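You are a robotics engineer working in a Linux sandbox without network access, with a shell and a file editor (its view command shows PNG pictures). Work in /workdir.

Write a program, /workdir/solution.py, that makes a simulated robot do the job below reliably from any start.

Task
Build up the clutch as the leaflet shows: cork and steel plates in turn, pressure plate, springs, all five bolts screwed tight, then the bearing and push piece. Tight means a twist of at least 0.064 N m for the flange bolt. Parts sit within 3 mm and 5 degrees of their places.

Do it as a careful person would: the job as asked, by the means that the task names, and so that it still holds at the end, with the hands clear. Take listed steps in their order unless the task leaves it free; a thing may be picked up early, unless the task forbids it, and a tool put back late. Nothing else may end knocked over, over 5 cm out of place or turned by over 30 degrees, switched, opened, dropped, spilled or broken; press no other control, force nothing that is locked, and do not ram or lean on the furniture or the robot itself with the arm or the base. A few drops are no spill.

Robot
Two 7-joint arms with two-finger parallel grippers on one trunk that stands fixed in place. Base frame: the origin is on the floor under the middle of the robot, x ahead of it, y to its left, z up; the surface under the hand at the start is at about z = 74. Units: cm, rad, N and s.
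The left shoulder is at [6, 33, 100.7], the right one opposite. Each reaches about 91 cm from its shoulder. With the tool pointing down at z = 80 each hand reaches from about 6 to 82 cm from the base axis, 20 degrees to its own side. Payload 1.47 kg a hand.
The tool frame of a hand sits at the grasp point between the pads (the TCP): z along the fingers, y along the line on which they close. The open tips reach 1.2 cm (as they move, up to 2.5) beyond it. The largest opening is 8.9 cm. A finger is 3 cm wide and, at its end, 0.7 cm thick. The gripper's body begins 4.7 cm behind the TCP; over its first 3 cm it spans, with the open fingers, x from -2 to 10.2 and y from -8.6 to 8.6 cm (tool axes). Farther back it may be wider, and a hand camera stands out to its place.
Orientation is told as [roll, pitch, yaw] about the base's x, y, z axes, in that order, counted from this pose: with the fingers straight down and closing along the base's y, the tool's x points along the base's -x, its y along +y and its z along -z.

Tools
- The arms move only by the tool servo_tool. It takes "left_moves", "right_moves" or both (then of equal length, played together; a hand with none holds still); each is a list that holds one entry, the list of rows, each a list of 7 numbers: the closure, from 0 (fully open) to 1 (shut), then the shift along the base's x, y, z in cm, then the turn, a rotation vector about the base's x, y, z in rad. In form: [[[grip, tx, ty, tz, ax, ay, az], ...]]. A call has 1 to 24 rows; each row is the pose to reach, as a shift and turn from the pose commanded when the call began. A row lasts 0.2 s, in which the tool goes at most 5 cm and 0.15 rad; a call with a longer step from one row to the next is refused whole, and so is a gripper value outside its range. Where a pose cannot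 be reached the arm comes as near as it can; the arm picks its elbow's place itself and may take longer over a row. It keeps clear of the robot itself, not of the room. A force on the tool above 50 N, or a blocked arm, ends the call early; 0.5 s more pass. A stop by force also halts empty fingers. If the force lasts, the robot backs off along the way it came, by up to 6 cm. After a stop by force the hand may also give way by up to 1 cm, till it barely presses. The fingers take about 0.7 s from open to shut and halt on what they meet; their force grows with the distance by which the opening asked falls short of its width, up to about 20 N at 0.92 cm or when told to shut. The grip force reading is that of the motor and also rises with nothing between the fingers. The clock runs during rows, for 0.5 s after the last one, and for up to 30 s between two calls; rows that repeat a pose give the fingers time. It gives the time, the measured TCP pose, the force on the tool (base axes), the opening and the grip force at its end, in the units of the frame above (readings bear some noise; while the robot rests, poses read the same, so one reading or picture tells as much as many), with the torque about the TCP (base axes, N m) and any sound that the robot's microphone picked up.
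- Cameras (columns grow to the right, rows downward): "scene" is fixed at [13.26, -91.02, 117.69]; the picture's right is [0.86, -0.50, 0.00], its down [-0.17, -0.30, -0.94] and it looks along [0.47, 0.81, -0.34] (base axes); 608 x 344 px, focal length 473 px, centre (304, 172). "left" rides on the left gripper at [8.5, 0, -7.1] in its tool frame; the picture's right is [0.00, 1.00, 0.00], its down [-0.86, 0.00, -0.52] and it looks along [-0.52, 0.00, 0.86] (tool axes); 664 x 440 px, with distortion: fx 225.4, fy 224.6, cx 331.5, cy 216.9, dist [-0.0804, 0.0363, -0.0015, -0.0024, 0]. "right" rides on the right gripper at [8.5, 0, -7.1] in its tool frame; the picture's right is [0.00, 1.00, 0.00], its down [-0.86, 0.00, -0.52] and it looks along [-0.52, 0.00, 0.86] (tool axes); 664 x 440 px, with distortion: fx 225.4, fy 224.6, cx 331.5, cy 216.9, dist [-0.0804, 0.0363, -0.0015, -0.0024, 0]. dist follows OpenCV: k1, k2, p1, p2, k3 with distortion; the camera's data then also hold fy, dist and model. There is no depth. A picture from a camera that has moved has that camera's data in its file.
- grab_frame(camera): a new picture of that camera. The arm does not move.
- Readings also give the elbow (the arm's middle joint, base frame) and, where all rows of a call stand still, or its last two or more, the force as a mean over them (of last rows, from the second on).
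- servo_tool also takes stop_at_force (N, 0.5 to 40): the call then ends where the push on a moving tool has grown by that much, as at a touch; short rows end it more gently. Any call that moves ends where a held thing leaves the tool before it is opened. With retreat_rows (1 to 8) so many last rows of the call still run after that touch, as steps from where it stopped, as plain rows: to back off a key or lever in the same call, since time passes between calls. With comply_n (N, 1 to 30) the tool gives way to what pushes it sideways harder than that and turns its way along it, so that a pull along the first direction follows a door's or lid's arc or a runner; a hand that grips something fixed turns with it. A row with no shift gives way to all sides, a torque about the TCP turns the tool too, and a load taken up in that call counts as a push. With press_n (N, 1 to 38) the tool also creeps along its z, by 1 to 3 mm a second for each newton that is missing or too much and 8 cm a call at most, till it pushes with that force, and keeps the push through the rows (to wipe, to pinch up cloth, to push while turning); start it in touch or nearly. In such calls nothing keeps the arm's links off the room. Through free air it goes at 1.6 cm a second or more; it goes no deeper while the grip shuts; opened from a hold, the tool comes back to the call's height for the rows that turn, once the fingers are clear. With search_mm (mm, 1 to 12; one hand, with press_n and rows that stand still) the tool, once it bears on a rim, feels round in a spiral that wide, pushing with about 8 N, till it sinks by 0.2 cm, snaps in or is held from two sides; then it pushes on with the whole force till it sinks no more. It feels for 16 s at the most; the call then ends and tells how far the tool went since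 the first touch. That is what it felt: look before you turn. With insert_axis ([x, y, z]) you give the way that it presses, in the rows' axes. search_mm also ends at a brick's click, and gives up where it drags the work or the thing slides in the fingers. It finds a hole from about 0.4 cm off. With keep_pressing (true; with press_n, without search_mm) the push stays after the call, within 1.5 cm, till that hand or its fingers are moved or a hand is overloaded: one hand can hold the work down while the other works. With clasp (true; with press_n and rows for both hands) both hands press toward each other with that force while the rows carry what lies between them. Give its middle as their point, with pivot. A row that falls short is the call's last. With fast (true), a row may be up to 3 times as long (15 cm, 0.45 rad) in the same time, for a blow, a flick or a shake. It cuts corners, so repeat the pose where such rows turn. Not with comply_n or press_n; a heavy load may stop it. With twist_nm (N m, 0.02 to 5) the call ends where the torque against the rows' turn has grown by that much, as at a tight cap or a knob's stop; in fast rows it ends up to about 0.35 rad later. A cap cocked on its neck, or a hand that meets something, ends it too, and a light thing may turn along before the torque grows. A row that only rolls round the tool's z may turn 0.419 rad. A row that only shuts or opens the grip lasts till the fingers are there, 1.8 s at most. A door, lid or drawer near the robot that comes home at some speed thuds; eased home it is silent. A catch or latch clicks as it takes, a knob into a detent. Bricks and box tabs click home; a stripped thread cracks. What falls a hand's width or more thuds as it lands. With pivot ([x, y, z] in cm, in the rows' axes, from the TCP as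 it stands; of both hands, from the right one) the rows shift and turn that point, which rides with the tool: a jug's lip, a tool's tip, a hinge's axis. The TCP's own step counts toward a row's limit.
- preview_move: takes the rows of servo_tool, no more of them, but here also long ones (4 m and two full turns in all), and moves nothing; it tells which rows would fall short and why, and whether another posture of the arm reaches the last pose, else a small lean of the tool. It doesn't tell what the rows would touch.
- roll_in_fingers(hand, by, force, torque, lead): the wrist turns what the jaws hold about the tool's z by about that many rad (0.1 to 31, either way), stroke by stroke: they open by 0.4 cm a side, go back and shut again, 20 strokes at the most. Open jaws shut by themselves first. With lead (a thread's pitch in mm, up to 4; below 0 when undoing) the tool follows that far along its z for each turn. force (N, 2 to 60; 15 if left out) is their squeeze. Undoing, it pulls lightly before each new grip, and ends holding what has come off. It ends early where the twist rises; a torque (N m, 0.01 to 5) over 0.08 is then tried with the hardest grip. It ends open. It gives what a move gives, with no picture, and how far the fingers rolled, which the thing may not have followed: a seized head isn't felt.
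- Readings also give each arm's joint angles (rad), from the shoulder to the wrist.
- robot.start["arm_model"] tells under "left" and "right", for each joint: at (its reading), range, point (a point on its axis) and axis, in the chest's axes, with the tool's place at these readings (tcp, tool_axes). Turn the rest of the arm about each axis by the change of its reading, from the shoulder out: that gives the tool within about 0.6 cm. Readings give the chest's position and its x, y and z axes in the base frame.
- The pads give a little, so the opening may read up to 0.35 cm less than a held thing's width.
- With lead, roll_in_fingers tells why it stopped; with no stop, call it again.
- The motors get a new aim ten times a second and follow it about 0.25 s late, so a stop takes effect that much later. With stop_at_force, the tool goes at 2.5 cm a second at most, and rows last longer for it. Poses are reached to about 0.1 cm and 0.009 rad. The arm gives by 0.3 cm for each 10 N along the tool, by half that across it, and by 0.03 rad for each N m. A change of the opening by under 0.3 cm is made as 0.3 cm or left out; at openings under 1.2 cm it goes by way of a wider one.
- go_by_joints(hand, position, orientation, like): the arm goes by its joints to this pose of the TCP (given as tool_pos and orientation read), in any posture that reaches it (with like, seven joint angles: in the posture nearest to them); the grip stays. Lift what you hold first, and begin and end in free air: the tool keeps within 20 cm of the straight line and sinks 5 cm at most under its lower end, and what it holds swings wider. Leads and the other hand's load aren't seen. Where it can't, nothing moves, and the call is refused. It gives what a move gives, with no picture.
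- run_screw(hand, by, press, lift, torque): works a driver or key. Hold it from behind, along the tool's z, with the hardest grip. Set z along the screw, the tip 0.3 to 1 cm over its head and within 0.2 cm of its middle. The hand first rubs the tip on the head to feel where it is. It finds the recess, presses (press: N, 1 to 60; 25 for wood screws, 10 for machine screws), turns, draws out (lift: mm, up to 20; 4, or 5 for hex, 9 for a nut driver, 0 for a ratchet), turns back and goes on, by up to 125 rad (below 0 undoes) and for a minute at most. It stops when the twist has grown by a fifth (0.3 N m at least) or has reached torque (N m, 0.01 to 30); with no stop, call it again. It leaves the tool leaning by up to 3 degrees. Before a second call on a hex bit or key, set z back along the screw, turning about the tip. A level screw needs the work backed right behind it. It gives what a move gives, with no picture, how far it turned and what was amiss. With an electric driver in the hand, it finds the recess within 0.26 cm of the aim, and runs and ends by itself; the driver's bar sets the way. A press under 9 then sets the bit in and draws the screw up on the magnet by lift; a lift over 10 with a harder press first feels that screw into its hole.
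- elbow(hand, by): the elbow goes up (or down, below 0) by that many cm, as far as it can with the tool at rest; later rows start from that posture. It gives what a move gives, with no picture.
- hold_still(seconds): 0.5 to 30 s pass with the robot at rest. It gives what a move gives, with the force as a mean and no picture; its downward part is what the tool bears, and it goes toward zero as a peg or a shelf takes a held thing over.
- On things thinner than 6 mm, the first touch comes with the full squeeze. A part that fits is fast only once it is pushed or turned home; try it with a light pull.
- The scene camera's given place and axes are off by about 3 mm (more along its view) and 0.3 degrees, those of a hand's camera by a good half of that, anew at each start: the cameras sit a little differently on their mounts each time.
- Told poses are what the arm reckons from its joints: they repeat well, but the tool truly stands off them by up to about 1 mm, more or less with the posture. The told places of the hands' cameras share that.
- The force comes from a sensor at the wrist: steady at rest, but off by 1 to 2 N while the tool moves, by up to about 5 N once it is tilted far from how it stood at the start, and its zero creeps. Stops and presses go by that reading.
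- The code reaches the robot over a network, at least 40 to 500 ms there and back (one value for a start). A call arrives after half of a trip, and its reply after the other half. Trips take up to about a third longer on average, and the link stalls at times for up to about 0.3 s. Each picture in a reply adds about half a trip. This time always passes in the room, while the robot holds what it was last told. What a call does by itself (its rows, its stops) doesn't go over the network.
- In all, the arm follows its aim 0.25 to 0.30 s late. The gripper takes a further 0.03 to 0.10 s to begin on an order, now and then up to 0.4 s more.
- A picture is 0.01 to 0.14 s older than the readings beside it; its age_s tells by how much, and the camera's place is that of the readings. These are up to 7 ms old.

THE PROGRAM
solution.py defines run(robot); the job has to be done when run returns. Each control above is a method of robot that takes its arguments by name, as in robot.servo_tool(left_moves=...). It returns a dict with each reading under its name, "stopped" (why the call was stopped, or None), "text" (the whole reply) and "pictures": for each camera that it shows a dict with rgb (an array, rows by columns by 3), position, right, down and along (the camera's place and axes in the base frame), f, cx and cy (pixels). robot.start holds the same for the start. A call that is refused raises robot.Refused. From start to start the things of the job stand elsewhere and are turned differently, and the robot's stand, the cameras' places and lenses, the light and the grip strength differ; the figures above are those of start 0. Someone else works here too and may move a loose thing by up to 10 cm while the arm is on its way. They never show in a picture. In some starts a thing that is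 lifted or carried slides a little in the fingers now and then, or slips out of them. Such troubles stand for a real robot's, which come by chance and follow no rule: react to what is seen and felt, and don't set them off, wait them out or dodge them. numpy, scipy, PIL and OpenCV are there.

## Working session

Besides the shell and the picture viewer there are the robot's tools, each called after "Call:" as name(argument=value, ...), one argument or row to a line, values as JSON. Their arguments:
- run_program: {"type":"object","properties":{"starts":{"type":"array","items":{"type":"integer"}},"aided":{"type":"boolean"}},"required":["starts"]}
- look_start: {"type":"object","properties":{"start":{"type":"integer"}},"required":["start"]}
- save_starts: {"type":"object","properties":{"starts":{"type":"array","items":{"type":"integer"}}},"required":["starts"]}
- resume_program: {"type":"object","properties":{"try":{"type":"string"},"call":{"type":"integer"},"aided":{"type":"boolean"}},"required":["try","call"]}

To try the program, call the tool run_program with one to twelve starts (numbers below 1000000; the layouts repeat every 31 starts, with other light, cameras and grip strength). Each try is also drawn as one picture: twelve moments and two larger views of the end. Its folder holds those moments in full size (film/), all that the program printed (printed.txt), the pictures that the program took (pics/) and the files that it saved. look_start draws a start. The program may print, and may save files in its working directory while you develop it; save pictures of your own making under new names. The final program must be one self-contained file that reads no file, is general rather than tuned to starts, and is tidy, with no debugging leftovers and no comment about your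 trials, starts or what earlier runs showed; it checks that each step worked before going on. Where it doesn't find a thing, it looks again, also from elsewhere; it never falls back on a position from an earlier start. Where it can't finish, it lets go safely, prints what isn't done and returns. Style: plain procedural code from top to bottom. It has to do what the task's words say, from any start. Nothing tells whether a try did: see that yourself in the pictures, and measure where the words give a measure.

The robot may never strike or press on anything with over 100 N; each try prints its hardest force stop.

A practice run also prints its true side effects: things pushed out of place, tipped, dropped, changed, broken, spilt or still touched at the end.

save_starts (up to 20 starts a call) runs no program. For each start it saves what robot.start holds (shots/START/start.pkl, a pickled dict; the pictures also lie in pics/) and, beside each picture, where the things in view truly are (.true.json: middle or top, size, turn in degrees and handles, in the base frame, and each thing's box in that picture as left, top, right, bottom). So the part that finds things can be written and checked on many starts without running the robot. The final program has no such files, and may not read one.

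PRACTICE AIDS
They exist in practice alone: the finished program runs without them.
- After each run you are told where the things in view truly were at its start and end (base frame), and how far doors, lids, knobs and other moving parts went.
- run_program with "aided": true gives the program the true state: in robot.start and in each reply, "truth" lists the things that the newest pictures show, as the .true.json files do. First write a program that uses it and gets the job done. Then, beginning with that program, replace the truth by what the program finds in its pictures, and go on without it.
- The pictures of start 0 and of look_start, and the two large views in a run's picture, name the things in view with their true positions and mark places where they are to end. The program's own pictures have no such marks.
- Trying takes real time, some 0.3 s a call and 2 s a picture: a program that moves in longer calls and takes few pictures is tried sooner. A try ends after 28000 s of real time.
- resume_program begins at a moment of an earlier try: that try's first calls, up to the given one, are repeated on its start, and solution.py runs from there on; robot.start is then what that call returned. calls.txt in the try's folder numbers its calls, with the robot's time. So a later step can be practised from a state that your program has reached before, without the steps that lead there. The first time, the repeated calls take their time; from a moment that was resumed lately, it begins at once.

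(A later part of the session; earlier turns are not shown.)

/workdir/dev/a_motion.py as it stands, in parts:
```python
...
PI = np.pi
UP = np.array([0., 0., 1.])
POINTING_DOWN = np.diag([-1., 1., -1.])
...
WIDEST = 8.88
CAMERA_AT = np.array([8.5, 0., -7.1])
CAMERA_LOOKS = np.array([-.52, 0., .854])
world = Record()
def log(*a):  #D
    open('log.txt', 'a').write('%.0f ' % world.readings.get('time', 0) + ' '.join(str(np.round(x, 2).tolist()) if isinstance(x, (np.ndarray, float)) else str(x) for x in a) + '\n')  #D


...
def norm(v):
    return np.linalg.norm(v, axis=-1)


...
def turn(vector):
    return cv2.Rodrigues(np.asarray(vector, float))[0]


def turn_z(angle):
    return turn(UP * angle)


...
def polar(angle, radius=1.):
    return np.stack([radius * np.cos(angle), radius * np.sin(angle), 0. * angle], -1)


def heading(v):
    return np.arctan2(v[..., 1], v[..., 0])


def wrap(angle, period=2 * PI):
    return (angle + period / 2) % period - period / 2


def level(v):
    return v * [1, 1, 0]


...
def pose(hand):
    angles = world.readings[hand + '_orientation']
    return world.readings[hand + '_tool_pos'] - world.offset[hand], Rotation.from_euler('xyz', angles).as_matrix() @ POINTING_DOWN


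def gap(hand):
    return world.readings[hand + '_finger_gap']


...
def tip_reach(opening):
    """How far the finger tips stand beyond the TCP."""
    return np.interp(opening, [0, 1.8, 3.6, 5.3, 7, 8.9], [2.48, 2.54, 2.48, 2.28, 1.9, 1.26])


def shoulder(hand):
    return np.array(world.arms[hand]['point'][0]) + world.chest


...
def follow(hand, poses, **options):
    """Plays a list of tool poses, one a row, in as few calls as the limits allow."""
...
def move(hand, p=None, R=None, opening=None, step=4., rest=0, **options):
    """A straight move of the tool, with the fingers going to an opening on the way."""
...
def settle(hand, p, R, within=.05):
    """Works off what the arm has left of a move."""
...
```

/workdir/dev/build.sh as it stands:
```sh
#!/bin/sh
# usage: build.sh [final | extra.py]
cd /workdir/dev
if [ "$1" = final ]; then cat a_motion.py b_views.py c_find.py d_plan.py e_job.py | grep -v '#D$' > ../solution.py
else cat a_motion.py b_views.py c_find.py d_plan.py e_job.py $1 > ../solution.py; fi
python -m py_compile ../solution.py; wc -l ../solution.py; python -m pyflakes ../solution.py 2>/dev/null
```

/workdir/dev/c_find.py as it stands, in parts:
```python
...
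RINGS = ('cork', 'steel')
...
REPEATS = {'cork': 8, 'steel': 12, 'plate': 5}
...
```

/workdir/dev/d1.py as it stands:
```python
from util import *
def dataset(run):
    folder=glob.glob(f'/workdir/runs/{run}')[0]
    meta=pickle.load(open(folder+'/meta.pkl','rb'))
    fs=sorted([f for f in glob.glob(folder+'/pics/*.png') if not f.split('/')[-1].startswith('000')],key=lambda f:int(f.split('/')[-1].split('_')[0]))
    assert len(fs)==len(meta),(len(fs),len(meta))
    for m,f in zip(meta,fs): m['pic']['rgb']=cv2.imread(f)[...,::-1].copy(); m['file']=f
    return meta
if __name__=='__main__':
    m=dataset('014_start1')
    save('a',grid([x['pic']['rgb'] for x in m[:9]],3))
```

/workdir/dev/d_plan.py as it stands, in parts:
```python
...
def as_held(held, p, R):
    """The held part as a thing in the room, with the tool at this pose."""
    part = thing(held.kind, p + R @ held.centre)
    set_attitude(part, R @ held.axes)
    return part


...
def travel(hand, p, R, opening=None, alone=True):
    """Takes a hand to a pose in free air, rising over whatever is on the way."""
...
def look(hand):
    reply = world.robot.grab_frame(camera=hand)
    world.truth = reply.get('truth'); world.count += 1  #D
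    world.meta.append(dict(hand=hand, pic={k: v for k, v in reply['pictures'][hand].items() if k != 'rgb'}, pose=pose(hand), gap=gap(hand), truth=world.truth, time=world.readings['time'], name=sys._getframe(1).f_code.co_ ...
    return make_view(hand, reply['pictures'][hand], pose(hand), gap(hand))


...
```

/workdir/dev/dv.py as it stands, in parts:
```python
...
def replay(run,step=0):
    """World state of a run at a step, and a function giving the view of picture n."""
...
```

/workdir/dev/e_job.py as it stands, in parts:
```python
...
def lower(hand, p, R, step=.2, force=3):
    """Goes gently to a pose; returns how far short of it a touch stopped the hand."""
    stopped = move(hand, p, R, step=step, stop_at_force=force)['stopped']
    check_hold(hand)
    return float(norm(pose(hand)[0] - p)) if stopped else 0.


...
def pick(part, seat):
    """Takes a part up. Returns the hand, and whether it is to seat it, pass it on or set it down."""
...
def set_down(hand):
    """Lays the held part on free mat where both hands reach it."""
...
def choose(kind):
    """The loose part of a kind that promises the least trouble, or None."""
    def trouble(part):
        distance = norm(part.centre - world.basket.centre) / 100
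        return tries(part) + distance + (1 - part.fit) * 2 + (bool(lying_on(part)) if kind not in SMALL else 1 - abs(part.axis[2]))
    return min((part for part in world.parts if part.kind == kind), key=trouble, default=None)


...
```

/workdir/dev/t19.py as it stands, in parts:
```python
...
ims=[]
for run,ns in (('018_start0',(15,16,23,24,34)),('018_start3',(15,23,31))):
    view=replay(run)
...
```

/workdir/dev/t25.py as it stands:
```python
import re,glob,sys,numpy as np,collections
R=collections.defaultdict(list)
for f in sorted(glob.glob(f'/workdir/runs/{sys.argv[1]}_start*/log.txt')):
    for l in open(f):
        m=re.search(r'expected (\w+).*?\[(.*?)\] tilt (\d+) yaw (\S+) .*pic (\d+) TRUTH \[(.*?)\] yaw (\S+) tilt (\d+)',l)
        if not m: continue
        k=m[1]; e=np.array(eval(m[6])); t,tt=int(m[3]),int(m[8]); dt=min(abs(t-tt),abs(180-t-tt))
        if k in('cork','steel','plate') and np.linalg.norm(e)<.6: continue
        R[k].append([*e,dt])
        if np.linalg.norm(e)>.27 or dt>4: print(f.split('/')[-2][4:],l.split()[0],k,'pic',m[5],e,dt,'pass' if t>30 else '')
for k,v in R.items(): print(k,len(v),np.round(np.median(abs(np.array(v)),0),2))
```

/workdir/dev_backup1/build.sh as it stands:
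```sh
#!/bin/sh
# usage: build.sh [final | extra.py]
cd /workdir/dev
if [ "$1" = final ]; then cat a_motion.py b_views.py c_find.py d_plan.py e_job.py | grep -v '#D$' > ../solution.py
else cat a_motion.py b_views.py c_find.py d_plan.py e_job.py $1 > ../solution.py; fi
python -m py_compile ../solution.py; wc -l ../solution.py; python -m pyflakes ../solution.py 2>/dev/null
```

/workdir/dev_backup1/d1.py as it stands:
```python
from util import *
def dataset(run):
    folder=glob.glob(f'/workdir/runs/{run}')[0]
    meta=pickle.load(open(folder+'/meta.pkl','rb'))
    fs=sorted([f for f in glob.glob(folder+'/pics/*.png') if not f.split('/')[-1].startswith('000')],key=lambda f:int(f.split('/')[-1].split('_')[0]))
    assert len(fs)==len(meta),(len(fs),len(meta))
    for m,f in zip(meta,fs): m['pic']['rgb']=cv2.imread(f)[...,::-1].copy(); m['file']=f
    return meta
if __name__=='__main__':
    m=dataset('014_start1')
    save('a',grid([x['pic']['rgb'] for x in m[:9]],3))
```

```bash
cd /workdir/dev; python t25.py 018 | head -40; cat lg.sh
```

```text
start0 155 steel pic 24 [-0.66  0.17  0.14] 0 
start0 758 spring pic 89 [ 0.    0.01 -0.29] 1 
start0 1223 spring pic 106 [-0.56 -0.04  0.07] 27 
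start0 1416 spring pic 112 [-0.45 -0.47 -0.02] 28 
start0 1805 spring pic 124 [-0.49 -0.41 -0.03] 24 
start0 2172 spring pic 134 [-0.45 -0.28  0.15] 23 
start0 2486 spring pic 155 [-0.47 -0.52 -0.02] 29 
start3 146 steel pic 25 [-0.06 -0.6   0.17] 0 
start3 199 steel pic 33 [0.44 0.34 0.24] 1 
start3 314 spring pic 51 [-0.14 -0.54 -0.02] 18 
start3 481 spring pic 55 [ 0.13  0.14 -0.07] 16 
start3 638 spring pic 59 [ 0.15  0.13 -0.03] 15 
start3 801 spring pic 63 [0.17 0.12 0.03] 15 
start3 949 spring pic 67 [-0.5   0.27  0.09] 37 
start3 2333 bolt pic 126 [ 0.05 -0.04 -0.29] 1 pass
start3 2959 bolt pic 146 [-0.21 -0.13 -0.05] 8 
start3 3754 bolt pic 170 [-0.15 -0.14  0.04] 7 
start3 3947 bolt pic 176 [ 0.07 -0.17 -0.26] 2 
start4 249 steel pic 41 [ 0.63 -0.21  0.18] 1 
start4 255 steel pic 42 [-0.24 -0.67  0.13] 0 
start4 720 spring pic 94 [ 0.14 -0.24  0.  ] 1 
start4 2592 bolt pic 264 [ 0.52 -1.19 -1.36] 11 
start4 2862 bolt pic 272 [ 0.33 -2.09 -2.05] 70 
start4 3064 bolt pic 278 [ 0.12 -2.04 -2.07] 70 
start8 2067 bearing pic 123 [ 0.09  0.04 -0.38] 22 
steel 5 [0.44 0.34 0.17 0.  ]
spring 81 [0.05 0.05 0.04 1.  ]
bolt 43 [0.05 0.08 0.06 1.  ]
bearing 3 [0.09 0.04 0.03 1.  ]
push 3 [0.05 0.1  0.02 1.  ]
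#!/bin/sh
# lg.sh RUN FROM TO
awk -v a=$2 -v b=$3 '$1>=a && $1<=b' /workdir/runs/$1/log.txt | grep -vE "stopped: stopped in row [0-9]+ \((left|right) hand\): the force on the tool changed|measured (spring|bolt|push)|contorted" | sed -E 's/ fit 1.00//; s/, / /g' | cut -c1-${4:-150}
```

```bash
cd /workdir/dev; ./lg.sh 018_start3 280 500 | grep -v feel | head -40; ./lg.sh 018_start8 2020 2075
```

```text
281 SURVEY spr[63 9] spr[47 -19] spr[82 14] spr[72 10] spr[41 8] bol[69 -2] bol[64 -20] pus[77 -14] bea[62 21] bol[69 -14] bol[69 -6] bol[69 -10]
281 TRY spring [46.6 -19.14 75.6] 0
298  seen spring [46.61 -19.13 75.6] tilt 0 yaw 0 fit 0.87 pic 49 TRUTH [-0.01 -0.17 0.0] yaw 135 tilt 0
302  hover spring [46.62 -19.12 75.6] tilt 0 yaw 0 fit 0.89 pic 50 TRUTH [-0.02 -0.18 0.0] yaw 135 tilt 0
302  grip right fit seat lean 0.00 cost 0.0 open 2.8 [46.62 -19.12 78.83]
308  shut short 0.0 gap 1.55 of 1.5 [0.09 0.0 0.07] [0.0 -0.1 0.5]
314   expected spring [59.44 -9.86 85.52] tilt 0 yaw 20 pic 51 TRUTH [-0.14 -0.54 -0.02] yaw 162 tilt 18
314   posts [1 2 3 4] [-0.03 0.05 0.0]
314  seat right [59.38 -9.76 84.94] entry 87.55 lean 0.01 q7 2.3
450 SETBACK the spring does not go in
462  set down spring [41.27 -1.27 75.6] [-0.0 0.0 1.0]
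462 TRY spring [41.27 -1.27 75.6] 0
468  seen spring [42.55 -0.9 75.6] tilt 0 yaw 0 fit 0.91 pic 53 TRUTH [-0.05 -0.2 0.0] yaw -72 tilt 0
471  hover spring [42.52 -0.9 75.6] tilt 0 yaw 0 fit 0.90 pic 54 TRUTH [-0.02 -0.2 0.0] yaw -72 tilt 0
471  grip right fit seat lean 0.00 cost 0.0 open 2.8 [42.52 -0.9 78.83]
475  shut short 0.0 gap 1.51 of 1.5 [0.03 -0.04 0.07] [-0.9 -0.4 2.5]
481   expected spring [59.37 -9.94 85.47] tilt 0 yaw -19 pic 55 TRUTH [0.13 0.14 -0.07] yaw -102 tilt 16
481   posts [1 2 3 4] [0.02 0.06 0.0]
481  seat right [59.36 -9.86 84.93] entry 87.43 lean 0.00 q7 2.5
2033    stopped: the twist at the wrist rose to the torque asked for
2033   rolled ['fingers rolled: 17.959'] [0.15 0.07 -0.6] 1.91
2035 == STEP 18 bearing
2035 TRY bearing [72.34 31.81 75.0] 0
2050  seen bearing [72.32 31.75 75.0] tilt 0 yaw 0 fit 0.83 pic 121 TRUTH [0.18 0.05 0.0] yaw 89 tilt 0
2053  hover bearing [72.31 31.74 75.3] tilt 21 yaw 0 fit 0.85 pic 122 TRUTH [0.19 0.06 -0.3] yaw 89 tilt 0
2053  grip left fit seat lean 0.20 cost 0.5 open 3.8 [71.84 31.73 77.67]
2060  shut short 0.0 gap 2.6 of 2.5 [0.06 -0.01 -0.01] [-0.9 -0.3 0.8]
2067   expected bearing [56.41 -0.04 85.68] tilt 0 yaw -40 pic 123 TRUTH [0.09 0.04 -0.38] yaw 49 tilt 22
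2067   measured bearing [56.42 -0.07 85.66] tilt 1 yaw -40 fit 0.77 pic 123 TRUTH [0.08 0.07 -0.36] yaw 49 tilt 22
2067   posts [] [0.0 0.0 0.0]
2067  seat left [56.72 -0.34 86.67] entry 85.12 lean 0.18 q7 -0.1
2072   lowered 0.0 [-0.03 0.02 0.02]
2075  done bearing [56.34 -0.03 82.3] tilt 0 yaw 0 pic 124 TRUTH [0.16 0.03 0.0] yaw 47 tilt 0
2075 == STEP 19 push piece
2075 TRY push piece [76.84 -3.97 75.4] 0
```

```bash
cd /workdir/dev; cat > t26.py <<'E'
from dv import *
rows=[]
for run,step,pics in (('018_start3',8,(50,51,55,59,63,67)),('018_start0',8,(89,105,106,112,124,134))):
    view=replay(run,step); row=[]
    for n in pics:
        v=view(n); row.append(cv2.resize(v.rgb[200:330,280:385],None,fx=2.4,fy=2.4,interpolation=cv2.INTER_CUBIC))
    rows.append(np.hstack(row))
cv2.imwrite('/workdir/view/a.png',np.vstack(rows)[...,::-1])
E
python t26.py; ./lg.sh 018_start3 500 1100 | grep -E "shut|expected|seen|set down"; ./lg.sh 018_start0 700 2200 | grep -E "shut|expected spring|set down"
```

```text
618  set down spring [41.31 -1.26 75.6] [0.0 -0.0 1.0]
625  seen spring [40.7 -1.09 75.6] tilt 0 yaw 0 fit 0.87 pic 57 TRUTH [-0.0 -0.11 0.0] yaw 17 tilt 0
632  shut short 0.0 gap 1.51 of 1.5 [0.04 -0.03 0.0] [-0.5 -0.2 0.0]
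638   expected spring [59.35 -9.83 85.53] tilt 0 yaw -20 pic 59 TRUTH [0.15 0.13 -0.03] yaw -14 tilt 15
782  set down spring [41.22 -1.18 75.61] [0.01 -0.01 1.0]
789  seen spring [41.93 -1.12 75.6] tilt 0 yaw 0 fit 0.90 pic 61 TRUTH [-0.03 -0.18 0.0] yaw -73 tilt 0
796  shut short 0.0 gap 1.51 of 1.5 [-0.02 -0.05 -0.01] [-0.2 -0.1 -0.3]
801   expected spring [59.43 -9.92 85.57] tilt 0 yaw -19 pic 63 TRUTH [0.17 0.12 0.03] yaw -101 tilt 15
927  set down spring [41.29 -1.32 75.6] [0.0 0.0 1.0]
936  seen spring [41.95 -1.21 75.6] tilt 0 yaw 0 fit 0.90 pic 65 TRUTH [0.05 -0.19 0.0] yaw -162 tilt 0
944  shut short 0.0 gap 1.51 of 1.5 [-0.03 0.11 -0.04] [-0.3 -0.1 0.0]
949   expected spring [59.4 -9.77 85.51] tilt 0 yaw -19 pic 67 TRUTH [-0.5 0.27 0.09] yaw 173 tilt 37
1077  set down spring [41.28 -1.25 75.6] [-0.0 0.0 1.0]
1084  seen spring [40.87 -1.06 74.79] tilt 89 yaw 0 fit 0.89 pic 69 TRUTH [0.03 -0.14 -0.09] yaw 85 tilt 90
1099  shut short 0.0 gap 1.44 of 1.5 [-0.03 0.05 -0.03] [-0.3 0.0 0.3]
710  set down spring [42.55 1.29 75.6] [-0.0 0.0 1.0]
727  shut short 0.0 gap 1.48 of 1.5 [0.03 -0.03 -0.07] [0.3 0.1 0.0]
735   expected spring [40.92 -0.0 89.98] tilt 44 yaw 96 pic 87 TRUTH [-0.02 -0.1 0.12] yaw 14 tilt 135
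758   expected spring [59.3 -0.01 85.69] tilt 0 yaw 99 pic 89 TRUTH [0.0 0.01 -0.29] yaw -60 tilt 179
784  shut short 0.3 gap 1.45 of 1.5 [-0.09 0.0 0.28] [-0.2 0.4 0.3]
798   expected spring [41.02 0.04 89.95] tilt 44 yaw 159 pic 94 TRUTH [-0.02 -0.04 0.05] yaw -58 tilt 133
820   expected spring [57.41 2.82 85.78] tilt 0 yaw -119 pic 96 TRUTH [-0.01 -0.02 -0.08] yaw -7 tilt 177
990  set down spring [42.45 1.19 75.6] [0.0 0.0 1.0]
1010  shut short 0.0 gap 1.45 of 1.5 [-0.06 -0.0 -0.09] [0.2 -0.7 0.3]
1019   expected spring [41.0 0.02 90.03] tilt 44 yaw 89 pic 100 TRUTH [-0.0 -0.02 0.07] yaw -17 tilt 45
1042   expected spring [57.4 2.69 85.73] tilt 0 yaw 120 pic 102 TRUTH [-0.1 0.11 0.07] yaw -83 tilt 1
1201  set down spring [42.47 1.14 75.6] [0.01 0.0 1.0]
1217  shut short 0.0 gap 1.55 of 1.5 [0.01 0.03 0.05] [-0.8 0.1 0.4]
1223   expected spring [57.36 2.64 85.53] tilt 0 yaw 20 pic 106 TRUTH [-0.56 -0.04 0.07] yaw -20 tilt 27
1366  set down spring [42.42 1.3 75.6] [-0.0 0.0 1.0]
1382  shut short 0.0 gap 1.45 of 1.5 [-0.01 -0.03 0.01] [-1.2 0.5 0.3]
1392   expected spring [41.03 0.0 89.98] tilt 44 yaw 84 pic 110 TRUTH [-0.03 -0.0 0.02] yaw -121 tilt 46
1416   expected spring [57.45 2.67 85.62] tilt 0 yaw -120 pic 112 TRUTH [-0.45 -0.47 -0.02] yaw -50 tilt 28
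1563  set down spring [42.48 1.23 75.6] [-0.0 0.0 1.0]
1580  shut short 0.0 gap 1.45 of 1.5 [0.04 -0.04 -0.04] [0.3 -0.4 0.2]
1587   expected spring [41.01 -0.0 90.04] tilt 44 yaw 89 pic 116 TRUTH [-0.11 0.0 0.06] yaw -16 tilt 45
1612   expected spring [57.35 2.65 85.74] tilt 0 yaw 119 pic 118 TRUTH [-0.05 0.05 0.06] yaw -82 tilt 1
1757  set down spring [42.45 1.29 75.6] [0.0 -0.0 1.0]
1772  shut short 0.0 gap 1.45 of 1.5 [0.05 -0.01 0.01] [-1.5 0.8 -0.2]
1782   expected spring [41.0 -0.01 90.03] tilt 44 yaw 90 pic 122 TRUTH [0.0 0.01 -0.03] yaw 60 tilt 46
1805   expected spring [57.19 2.81 85.63] tilt 0 yaw -119 pic 124 TRUTH [-0.49 -0.41 -0.03] yaw 129 tilt 24
1955  set down spring [42.53 1.27 75.6] [-0.0 -0.0 1.0]
1981  shut short 0.0 gap 1.45 of 1.5 [-0.01 -0.04 0.04] [0.1 -0.7 0.3]
1988   expected spring [41.03 -0.02 90.02] tilt 44 yaw -90 pic 128 TRUTH [-0.03 -0.08 -0.12] yaw 16 tilt 134
2012   expected spring [57.44 2.69 85.8] tilt 0 yaw 120 pic 130 TRUTH [-0.04 0.11 -0.0] yaw -37 tilt 179
2152  set down spring [42.54 1.24 75.6] [-0.01 -0.0 1.0]
2167  shut short 0.0 gap 1.55 of 1.5 [0.0 -0.01 0.03] [-1.9 0.6 0.5]
2172   expected spring [57.25 2.68 85.45] tilt 0 yaw 19 pic 134 TRUTH [-0.45 -0.28 0.15] yaw 59 tilt 157
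```

View /workdir/view/a.png

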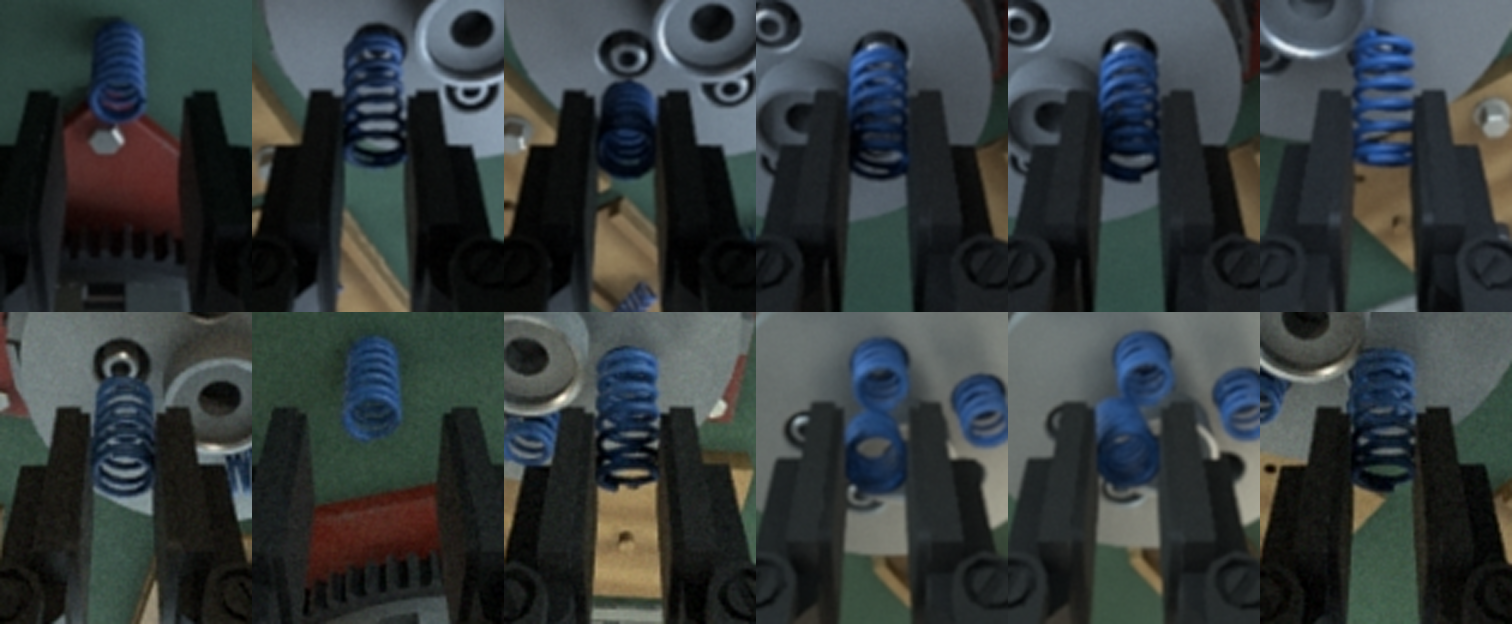

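```bash
cd /workdir/dev
cat > x_hang.py <<'E'

_measure, _seat, _attempt = measure_hold, seat_part, attempt
RNG = np.random.default_rng(int(abs(hash(str(__import__('os').getcwd()))) % 10000))
def measure_hold(hand, view):
    _measure(hand, view); held = world.held[hand]
    if norm(level(as_held(held, *pose(hand)).centre - world.basket.centre)) < 2 and held.kind in RINGS:
        e = RNG.choice([-1, 1]) * RNG.uniform(.05, .28); o = polar(RNG.uniform(0, 7), RNG.uniform(0, .5))
        held.axes = held.axes @ turn_z(e); held.centre = held.centre + o; log('INJECT', e * 57.3, o)
def top_ring(kind):
    f = [t for t in world.truth if kind in t['name'] and norm(level(np.array(t['centre']) - world.basket.centre)) < 4]
    return max(f, key=lambda t: t['centre'][2]) if f else None
def check_view(hand):
    R = turn_z(heading(world.basket.centre - shoulder(hand)) + PI) @ turn([0, .3, 0]) @ POINTING_DOWN
    travel(hand, world.basket.centre + 6.5 * UP - 17 * R @ CAMERA_LOOKS - R @ CAMERA_AT, R, WIDEST); look(hand)
def seat_part(hand, seat):
    kind = world.held[hand].kind; _seat(hand, seat); look(hand)
    if kind not in RINGS: return
    for k in range(4):
        check_view(hand); t = top_ring(kind); c = np.array(t['centre'])
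        dy = wrap(np.radians(t['yaw']) - world.basket.yaw, 2 * PI / REPEATS[kind])
        log('RING', kind, 'pic', world.count, c - level(world.basket.centre), 'dyaw', dy * 57.3, 'tilt', t['tilt'])
        if (c[2] < 79.65 and t['tilt'] < 2) or k == 3: break
        R = turn_z(heading(world.basket.centre - shoulder(hand)) + PI + (0, 1.2, -1.)[k]) @ POINTING_DOWN
        p = level(c) + UP * (80. + tip_reach(WIDEST))
        travel(hand, p + 2.5 * UP, R, WIDEST); settle(hand, p + 1.8 * UP, R)
        short = lower(hand, p, R, .15, 2.5); p0, R0 = pose(hand); shift = level(world.basket.centre - c)
        rows = [(p0 + s * shift, turn_z(-s * dy) @ R0) for s in np.linspace(0, 1, 7)[1:]]
        rows += [(p0 + shift + polar(a * 1.5, .1), turn_z(-dy + .1 * np.sin(a)) @ R0) for a in np.linspace(0, 2 * PI, 13)[1:]]
        follow(hand, rows, press_n=2)
        log('TWIST touch', 80 + short, 'end', pose(hand)[0][2] - tip_reach(WIDEST), world.readings[hand + '_contact_force'], gap(hand))
        move(hand, level(pose(hand)[0]) + UP * (p[2] + 3), step=1.)
COUNT = [0]
def attempt(kind, seat):
    if kind == 'plate': raise SystemExit
    COUNT[0] += 1
    if COUNT[0] in (6, 8):
        hand, _ = pick(choose(kind), seat); _measure(hand, look(hand)); part = set_down(hand); world.parts[-1].fit = 1; log('FLAT ON MAT', kind)
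        world.tried_at += [p.centre for p in world.parts if p.kind == kind and p is not part] * 3
        return False
    return _attempt(kind, seat)
_run = run
def run(robot):
    try: _run(robot)
    except SystemExit: pass
E
./build.sh x_hang.py
```

```text
1603 ../solution.py
```

Call:
run_program(
  starts=[1,11,12,2],
  aided=true,
)

```text
start 1: the program ran to its end; ended at 562 s after 343 calls; force stops 0; side effects: none; picture: runs/020_start1/film.png
truly, at the start (base frame, cm): cork friction plate middle [46.8, 3.1, 75.5], turned -77.0 degrees; steel clutch plate middle [50.6, -35.5, 75.5], turned -82.0 degrees; cork friction plate middle [43.1, 18.6, 75.5], turned -51.0 degrees; steel clutch plate middle [49.8, -51.5, 75.5], turned -60.0 degrees; cork friction plate middle [71.5, 4.0, 75.5], turned -38.0 degrees; steel clutch plate middle [77.2, -52.4, 75.5], turned -34.0 degrees; cork friction plate middle [71.5, 20.0, 75.5], turned -12.0 degrees; pressure plate middle [69.0, -32.8, 75.6], turned -6.0 degrees; clutch spring middle [54.1, -37.2, 77.1], turned -112.0 degrees; clutch spring middle [72.8, -4.2, 75.6], turned 123.0 degrees; clutch spring middle [70.2, -48.8, 74.7], turned 76.0 degrees; clutch spring middle [58.1, -32.4, 75.6], turned -28.0 degrees; clutch spring middle [46.1, -41.6, 75.6], turned 143.0 degrees; release bearing middle [73.5, 17.5, 75.7], turned 56.0 degrees; push piece middle [77.0, -19.0, 75.4], turned -90.0 degrees; flange bolt middle [69.0, -7.0, 75.5], turned -90.0 degrees
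truly, at the end (base frame, cm): cork friction plate middle [46.8, 3.1, 75.5], turned -77.0 degrees; steel clutch plate middle [41.0, -8.8, 74.1], turned 44.0 degrees; cork friction plate middle [56.5, -15.0, 78.6], turned -45.0 degrees; steel clutch plate middle [56.5, -15.0, 78.4], turned -30.0 degrees; cork friction plate middle [56.5, -14.8, 80.8], turned -39.0 degrees; steel clutch plate middle [56.5, -15.0, 78.8], turned 90.0 degrees; pressure plate middle [69.0, -32.8, 75.6], turned -6.0 degrees; clutch spring middle [51.7, -37.3, 75.7], turned -80.0 degrees; clutch spring middle [72.8, -4.2, 75.6], turned 123.0 degrees; clutch spring middle [70.2, -48.8, 74.7], turned 76.0 degrees; clutch spring middle [58.1, -32.4, 75.6], turned -28.0 degrees; clutch spring middle [46.1, -41.6, 75.6], turned 143.0 degrees; release bearing middle [73.5, 17.5, 75.7], turned 56.0 degrees; push piece middle [77.0, -19.0, 75.4], turned -90.0 degrees; flange bolt middle [69.0, -7.0, 75.5], turned -90.0 degrees; flange bolt middle [42.3, -20.0, 74.9], turned -87.0 degrees
Not done: steel, cork, plate, spring, spring, spring, spring, spring, bolt, bolt, bolt, bolt, bolt, bearing, push piece

start 11: the program ran to its end; ended at 608 s after 391 calls; force stops 0; side effects: none; picture: runs/020_start11/film.png
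truly, at the start (base frame, cm): cork friction plate middle [51.1, 6.1, 75.5], turned -104.0 degrees; steel clutch plate middle [56.8, -35.7, 75.5], turned -82.0 degrees; cork friction plate middle [55.2, 21.6, 75.5], turned -78.0 degrees; steel clutch plate middle [55.9, -51.7, 75.5], turned -60.0 degrees; cork friction plate middle [71.5, 4.0, 75.5], turned -38.0 degrees; steel clutch plate middle [71.9, -52.5, 75.5], turned -38.0 degrees; cork friction plate middle [71.5, 20.0, 75.5], turned -12.0 degrees; pressure plate middle [71.5, -34.0, 75.6], turned -73.0 degrees; clutch spring middle [69.3, -6.0, 77.0], turned -123.0 degrees; clutch spring middle [81.7, 16.9, 75.6], turned -102.0 degrees; clutch spring middle [63.3, -46.7, 75.6], turned -12.0 degrees; clutch spring middle [77.6, -19.3, 77.0], turned -55.0 degrees; clutch spring middle [70.8, -47.8, 77.2], turned -11.0 degrees; release bearing middle [55.1, 10.6, 76.2], turned 167.0 degrees; push piece middle [56.3, -24.0, 75.2], turned -16.0 degrees; flange bolt middle [40.3, -16.1, 74.9], turned -112.0 degrees
truly, at the end (base frame, cm): cork friction plate middle [56.4, -15.0, 79.5], turned -135.0 degrees; cork friction plate middle [56.6, -15.0, 79.1], turned -45.0 degrees; steel clutch plate middle [56.5, -15.1, 78.8], turned 0.0 degrees; steel clutch plate middle [56.5, -15.0, 79.3], turned -31.0 degrees; pressure plate middle [71.5, -34.0, 75.6], turned -73.0 degrees; clutch spring middle [69.3, -6.0, 77.0], turned -123.0 degrees; clutch spring middle [81.7, 16.9, 75.6], turned -102.0 degrees; clutch spring middle [63.3, -46.7, 75.6], turned -12.0 degrees; clutch spring middle [77.6, -19.3, 77.0], turned -55.0 degrees; clutch spring middle [39.8, -9.1, 75.6], turned 109.0 degrees; release bearing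 middle [41.4, -2.7, 74.5], turned 38.0 degrees; push piece middle [56.3, -24.0, 75.2], turned -16.0 degrees; flange bolt middle [40.3, -16.1, 74.9], turned -112.0 degrees; flange bolt middle [61.4, -24.8, 74.9], turned 75.0 degrees; flange bolt middle [46.3, -6.9, 74.9], turned -114.0 degrees; flange bolt middle [69.0, -19.0, 75.5], turned -90.0 degrees

start 12: the program ran to its end; ended at 566 s after 322 calls; force stops 0; side effects: none; picture: runs/020_start12/film.png
truly, at the start (base frame, cm): cork friction plate middle [55.5, 4.0, 75.5], turned -90.0 degrees; steel clutch plate middle [55.5, -34.0, 75.5], turned -79.0 degrees; cork friction plate middle [55.5, 20.0, 75.5], turned -64.0 degrees; steel clutch plate middle [55.5, -50.0, 75.5], turned -57.0 degrees; cork friction plate middle [71.5, 4.0, 75.5], turned -38.0 degrees; steel clutch plate middle [72.3, -53.0, 75.5], turned -36.0 degrees; cork friction plate middle [71.5, 20.0, 75.5], turned -12.0 degrees; pressure plate middle [71.5, -34.0, 75.6], turned -73.0 degrees; clutch spring middle [51.3, 13.5, 75.6], turned -24.0 degrees; clutch spring middle [47.2, -16.0, 75.6], turned -139.0 degrees; clutch spring middle [60.7, 14.4, 75.6], turned -103.0 degrees; clutch spring middle [50.2, -1.6, 75.6], turned -97.0 degrees; clutch spring middle [65.2, 8.3, 75.6], turned 155.0 degrees; release bearing middle [66.9, -7.5, 75.3], turned -149.0 degrees; push piece middle [77.0, -19.0, 75.4], turned -90.0 degrees; flange bolt middle [33.1, -7.0, 74.9], turned -145.0 degrees
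truly, at the end (base frame, cm): cork friction plate middle [56.5, -15.0, 79.5], turned 134.0 degrees; cork friction plate middle [56.5, -15.0, 79.1], turned -45.0 degrees; steel clutch plate middle [56.5, -15.0, 78.8], turned 0.0 degrees; cork friction plate middle [56.4, -15.0, 78.1], turned -90.0 degrees; steel clutch plate middle [56.5, -15.0, 79.3], turned 0.0 degrees; pressure plate middle [71.5, -34.0, 75.6], turned -73.0 degrees; clutch spring middle [51.3, 13.5, 75.6], turned -24.0 degrees; clutch spring middle [47.2, -16.0, 75.6], turned -139.0 degrees; clutch spring middle [60.7, 14.4, 75.6], turned -103.0 degrees; clutch spring middle [50.2, -1.6, 75.6], turned -97.0 degrees; clutch spring middle [65.2, 8.3, 75.6], turned 155.0 degrees; release bearing middle [66.9, -7.5, 75.3], turned -149.0 degrees; push piece middle [77.0, -19.0, 75.4], turned -90.0 degrees; flange bolt middle [33.1, -7.0, 74.9], turned -145.0 degrees; flange bolt middle [53.5, -5.4, 74.9], turned -179.0 degrees; flange bolt middle [52.1, -25.3, 74.9], turned -81.0 degrees

start 2: the program ran to its end; ended at 1170 s after 568 calls; force stops 0; side effects: none; picture: runs/020_start2/film.png
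truly, at the start (base frame, cm): cork friction plate middle [49.7, 2.8, 75.5], turned -79.0 degrees; steel clutch plate middle [52.4, -40.8, 75.5], turned -73.0 degrees; cork friction plate middle [46.6, 18.5, 75.5], turned -53.0 degrees; steel clutch plate middle [53.9, -56.7, 75.5], turned -51.0 degrees; cork friction plate middle [71.5, -1.0, 75.5], turned -38.0 degrees; steel clutch plate middle [71.3, -55.0, 75.5], turned -23.0 degrees; cork friction plate middle [71.5, 15.0, 75.5], turned -12.0 degrees; pressure plate middle [70.2, -38.8, 75.6], turned -74.0 degrees; clutch spring middle [54.3, 2.3, 76.5], turned 109.0 degrees; clutch spring middle [70.6, -46.9, 75.0], turned 30.0 degrees; clutch spring middle [66.1, -27.4, 75.6], turned 9.0 degrees; clutch spring middle [76.9, 6.5, 75.6], turned 75.0 degrees; clutch spring middle [71.4, -2.9, 75.2], turned 87.0 degrees; release bearing middle [70.5, 6.6, 75.0], turned 24.0 degrees; push piece middle [77.0, -24.0, 75.4], turned -90.0 degrees; flange bolt middle [69.0, -12.0, 75.5], turned -90.0 degrees
truly, at the end (base frame, cm): cork friction plate middle [56.2, -20.1, 80.8], turned -168.0 degrees; steel clutch plate middle [40.5, 0.8, 74.1], turned -130.0 degrees; cork friction plate middle [56.5, -20.0, 78.4], turned 135.0 degrees; steel clutch plate middle [56.5, -20.0, 81.1], turned -42.0 degrees; cork friction plate middle [56.4, -20.4, 81.3], turned -52.0 degrees; steel clutch plate middle [56.3, -20.0, 81.5], turned 94.0 degrees; cork friction plate middle [56.5, -20.0, 78.1], turned 0.0 degrees; pressure plate middle [70.2, -38.8, 75.6], turned -74.0 degrees; clutch spring middle [42.3, -10.0, 74.7], turned -80.0 degrees; clutch spring middle [70.6, -46.9, 75.0], turned 30.0 degrees; clutch spring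 middle [66.1, -27.4, 75.6], turned 9.0 degrees; clutch spring middle [71.4, -2.9, 75.2], turned 87.0 degrees; release bearing middle [70.5, 6.6, 75.0], turned 24.0 degrees; flange bolt middle [69.0, -12.0, 75.5], turned -90.0 degrees; flange bolt middle [42.0, -18.1, 74.9], turned 55.0 degrees; flange bolt middle [66.1, -19.3, 74.9], turned -102.0 degrees
Not done: cork, steel, cork, plate, spring, spring, spring, spring, spring, bolt, bolt, bolt, bolt, bolt, bearing, push piece
```

```bash
cd /workdir; for s in 1 11 12 2; do echo "== $s"; grep -E "INJECT|RING|TWIST|FLAT|SETBACK|CRASH" runs/020_start$s/log.txt | sed 's/, / /g' | cut -c1-110 | awk '{k=$2 $3 $4 $5 $6; if(k==p){n++; if(n<2)print}else{n=0;print}; p=k}' | head -44; done
```

```text
== 1
84 INJECT 3.26 [0.22 0.16 0.0]
97 RING cork pic 15 [-0.26 0.46 80.8] dyaw -2.97 tilt 3
112 TWIST touch 80.93 end 80.9 [-0.6 0.4 2.4] 8.88
116 RING cork pic 16 [-0.36 0.46 80.8] dyaw -3.97 tilt 2
129 TWIST touch 80.94 end 79.93 [0.2 -0.4 0.9] 8.88
135 RING cork pic 17 [0.04 0.06 78.1] dyaw 0.03 tilt 0
162 INJECT 7.63 [-0.43 0.19 0.0]
174 RING steel pic 23 [-0.06 0.06 80.2] dyaw -3.97 tilt 1
190 TWIST touch 80.25 end 79.78 [1.2 1.6 1.6] 8.88
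194 RING steel pic 24 [0.04 0.06 78.4] dyaw 0.03 tilt 0
221 INJECT 3.18 [-0.01 -0.01 0.0]
233 RING cork pic 30 [0.04 -0.04 80.8] dyaw -2.97 tilt 0
246 TWIST touch 80.93 end 79.87 [2.1 0.8 1.9] 8.93
250 RING cork pic 31 [0.04 0.06 78.6] dyaw 0.03 tilt 0
279 INJECT -12.64 [-0.11 -0.2 0.0]
290 RING steel pic 37 [-0.06 -0.04 80.3] dyaw -14.97 tilt 0
305 TWIST touch 80.0 end 79.76 [0.6 2.5 1.4] 8.88
309 RING steel pic 38 [0.04 0.06 78.8] dyaw 0.03 tilt 0
332 INJECT -15.25 [0.0 0.05 0.0]
347 RING cork pic 44 [0.04 0.06 80.8] dyaw 16.03 tilt 0
361 TWIST touch 80.96 end 80.96 [-0.4 1.2 3.2] 8.88
365 RING cork pic 45 [0.04 0.06 80.8] dyaw 12.03 tilt 0
381 TWIST touch 80.99 end 80.94 [-0.8 0.8 2.7] 8.88
386 RING cork pic 46 [0.04 -0.04 80.8] dyaw 9.03 tilt 0
398 TWIST touch 80.99 end 80.94 [-0.6 1.1 2.5] 8.88
403 RING cork pic 47 [0.04 0.26 80.8] dyaw 6.03 tilt 0
441 FLAT ON MAT steel
453 SETBACK the grip on the steel failed
462 SETBACK the grip on the steel failed
== 11
86 INJECT 7.99 [0.23 -0.22 0.0]
98 RING cork pic 15 [-0.21 0.2 80.8] dyaw -7.97 tilt 0
109 TWIST touch 81.03 end 80.99 [-0.5 0.4 2.7] 8.88
112 RING cork pic 16 [-0.21 0.1 80.8] dyaw -3.97 tilt 0
123 TWIST touch 81.06 end 79.93 [0.0 -1.9 1.7] 8.88
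128 RING cork pic 17 [0.09 0.1 78.1] dyaw 0.03 tilt 0
150 INJECT -5.23 [0.07 0.4 0.0]
161 RING steel pic 23 [-0.21 0.4 80.5] dyaw 5.03 tilt 3
172 TWIST touch 80.77 end 79.81 [0.9 1.3 0.5] 8.88
175 RING steel pic 24 [0.09 0.1 78.4] dyaw 0.03 tilt 0
196 INJECT -3.64 [-0.49 -0.12 0.0]
204 RING cork pic 30 [0.49 0.2 80.8] dyaw 4.03 tilt 2
217 TWIST touch 81.01 end 80.97 [0.3 -1.5 1.4] 8.88
221 RING cork pic 31 [0.49 0.3 80.8] dyaw 3.03 tilt 1
232 TWIST touch 81.04 end 79.95 [1.2 -2.1 2.2] 8.91
236 RING cork pic 32 [0.09 0.0 78.6] dyaw 0.03 tilt 0
269 INJECT 9.12 [-0.42 0.22 0.0]
277 RING steel pic 39 [0.09 0.4 80.5] dyaw -9.97 tilt 3
288 TWIST touch 80.71 end 80.29 [0.5 -0.1 2.8] 8.88
292 RING steel pic 40 [0.09 0.0 80.3] dyaw -12.97 tilt 0
306 TWIST touch 80.29 end 80.23 [0.2 0.1 0.2] 8.88
311 RING steel pic 41 [0.09 0.0 78.8] dyaw 0.03 tilt 0
332 INJECT 13.09 [0.34 0.19 0.0]
344 RING cork pic 47 [-0.21 0.3 80.8] dyaw -12.97 tilt 0
356 TWIST touch 81.04 end 81.03 [1.1 -0.1 2.3] 8.88
360 RING cork pic 48 [-0.21 0.2 80.8] dyaw -7.97 tilt 0
371 TWIST touch 81.05 end 80.07 [0.0 -0.9 -0.2] 8.84
376 RING cork pic 49 [0.19 0.1 79.1] dyaw 0.03 tilt 0
386 SETBACK the arm found no way
443 FLAT ON MAT steel
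445 SETBACK the steel has moved
491 INJECT -7.89 [0.07 0.06 0.0]
500 RING steel pic 66 [0.09 0.0 80.3] dyaw 10.03 tilt 0
511 TWIST touch 80.42 end 79.96 [3.7 -0.8 1.3] 8.88
515 RING steel pic 67 [0.09 0.1 79.3] dyaw -0.97 tilt 0
586 INJECT 7.16 [-0.02 0.48 0.0]
594 RING cork pic 77 [0.59 0.5 80.8] dyaw -5.97 tilt 3
604 TWIST touch 81.03 end 79.94 [2.7 0.5 2.2] 8.88
608 RING cork pic 78 [-0.01 0.1 79.5] dyaw 0.03 tilt 0
== 12
80 INJECT -7.12 [-0.1 -0.47 0.0]
95 RING cork pic 15 [-0.36 -0.61 80.8] dyaw 4.91 tilt 3
111 TWIST touch 80.88 end 80.24 [-0.1 0.0 -0.1] 8.88
115 RING cork pic 16 [-0.06 -0.11 78.1] dyaw -0.09 tilt 0
143 INJECT 11.57 [-0.12 -0.26 0.0]
162 RING steel pic 22 [0.04 -0.11 80.3] dyaw -12.09 tilt 0
178 TWIST touch 80.33 end 79.85 [-0.9 -3.4 3.3] 8.88
183 RING steel pic 23 [0.04 -0.11 78.4] dyaw 0.91 tilt 0
208 INJECT -11.32 [0.44 0.02 0.0]
223 RING cork pic 29 [-0.26 -0.31 80.8] dyaw 10.91 tilt 0
237 TWIST touch 80.91 end 80.9 [0.2 0.4 2.5] 8.88
241 RING cork pic 30 [0.04 -0.41 80.8] dyaw 3.91 tilt 0
260 TWIST touch 80.9 end 79.83 [-3.1 0.7 3.2] 8.93
265 RING cork pic 31 [0.04 -0.11 78.6] dyaw -0.09 tilt 0
294 INJECT 7.31 [0.28 -0.05 0.0]
308 RING steel pic 37 [0.04 -0.01 80.3] dyaw -8.09 tilt 0
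323 TWIST touch 80.35 end 79.9 [-1.0 -2.8 3.4] 8.88
327 RING steel pic 38 [0.04 -0.11 78.8] dyaw -0.09 tilt 0
354 INJECT 3.94 [0.46 0.17 0.0]
367 RING cork pic 44 [-0.46 0.19 80.8] dyaw -5.09 tilt 5
380 TWIST touch 80.9 end 79.81 [-1.6 1.0 2.5] 8.93
385 RING cork pic 45 [0.04 -0.11 79.1] dyaw -0.09 tilt 0
429 FLAT ON MAT steel
450 INJECT -12.96 [-0.0 -0.0 0.0]
464 RING steel pic 53 [-0.06 -0.11 80.3] dyaw 12.91 tilt 0
480 TWIST touch 80.36 end 80.0 [-0.5 -0.2 1.6] 8.88
484 RING steel pic 54 [0.04 -0.11 79.3] dyaw -1.09 tilt 0
508 FLAT ON MAT cork
536 INJECT -4.91 [0.04 -0.23 0.0]
548 RING cork pic 64 [-0.16 -0.11 80.8] dyaw 4.91 tilt 0
560 TWIST touch 80.96 end 80.61 [0.2 0.4 0.6] 8.88
565 RING cork pic 65 [0.04 -0.11 79.5] dyaw -1.09 tilt 0
== 2
86 INJECT -9.71 [-0.1 -0.03 0.0]
100 RING cork pic 15 [0.21 0.24 80.8] dyaw 10.11 tilt 0
100 SETBACK a place is out of reach
123 INJECT 6.62 [0.17 0.01 0.0]
140 RING cork pic 20 [0.31 -0.06 81.1] dyaw -5.89 tilt 0
140 SETBACK a place is out of reach
163 SETBACK the grip on the cork failed
233 INJECT -6.79 [-0.16 0.34 0.0]
249 RING cork pic 29 [0.41 -0.16 81.4] dyaw 7.11 tilt 0
264 TWIST touch 81.54 end 81.24 [0.2 0.2 0.2] 8.9
268 RING cork pic 30 [0.31 -0.26 81.1] dyaw 0.11 tilt 0
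282 TWIST touch 81.23 end 81.22 [0.5 0.4 2.8] 8.9
287 RING cork pic 31 [-0.09 -0.16 81.1] dyaw 3.11 tilt 0
300 TWIST touch 81.23 end 81.21 [0.2 0.4 2.7] 8.9
305 RING cork pic 32 [0.01 -0.16 81.1] dyaw 2.11 tilt 0
338 FLAT ON MAT steel
346 SETBACK there is no room to grip the steel
346 SETBACK no such camera
346 SETBACK there is no room to grip the steel
356 SETBACK the arm found no way
373 INJECT 13.26 [-0.01 0.03 0.0]
387 RING steel pic 41 [0.21 0.14 81.4] dyaw -13.89 tilt 0
403 TWIST touch 81.36 end 81.34 [-0.8 0.4 2.7] 8.93
407 RING steel pic 42 [0.21 0.34 81.3] dyaw -2.89 tilt 2
420 TWIST touch 81.39 end 81.07 [0.8 0.5 1.8] 8.9
426 RING steel pic 43 [0.11 0.44 81.1] dyaw -2.89 tilt 0
439 TWIST touch 81.08 end 81.08 [0.0 0.5 2.7] 8.9
445 RING steel pic 44 [0.01 0.24 81.1] dyaw -3.89 tilt 0
450 SETBACK the cork has moved
512 INJECT -13.34 [0.02 -0.0 0.0]
526 RING cork pic 56 [0.01 0.04 81.3] dyaw 13.11 tilt 0
538 TWIST touch 81.41 end 81.39 [0.6 0.8 2.1] 8.9
542 RING cork pic 57 [0.11 0.04 81.3] dyaw 7.11 tilt 0
559 TWIST touch 81.43 end 81.39 [0.4 0.2 2.5] 8.9
564 RING cork pic 58 [0.11 0.14 81.3] dyaw 3.11 tilt 0
578 TWIST touch 81.4 end 81.38 [0.2 0.6 2.5] 8.9
584 RING cork pic 59 [0.01 0.04 81.3] dyaw 1.11 tilt 0
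596 SETBACK the steel has moved
654 INJECT -10.23 [-0.32 -0.26 0.0]
668 RING steel pic 72 [0.01 0.54 81.5] dyaw 10.11 tilt 0
683 TWIST touch 81.56 end 81.53 [0.2 0.2 2.4] 8.9
688 RING steel pic 73 [-0.09 0.24 81.5] dyaw 6.11 tilt 0
704 TWIST touch 81.55 end 81.52 [0.4 0.4 1.9] 8.9
710 RING steel pic 74 [-0.09 0.04 81.5] dyaw 4.11 tilt 0
```

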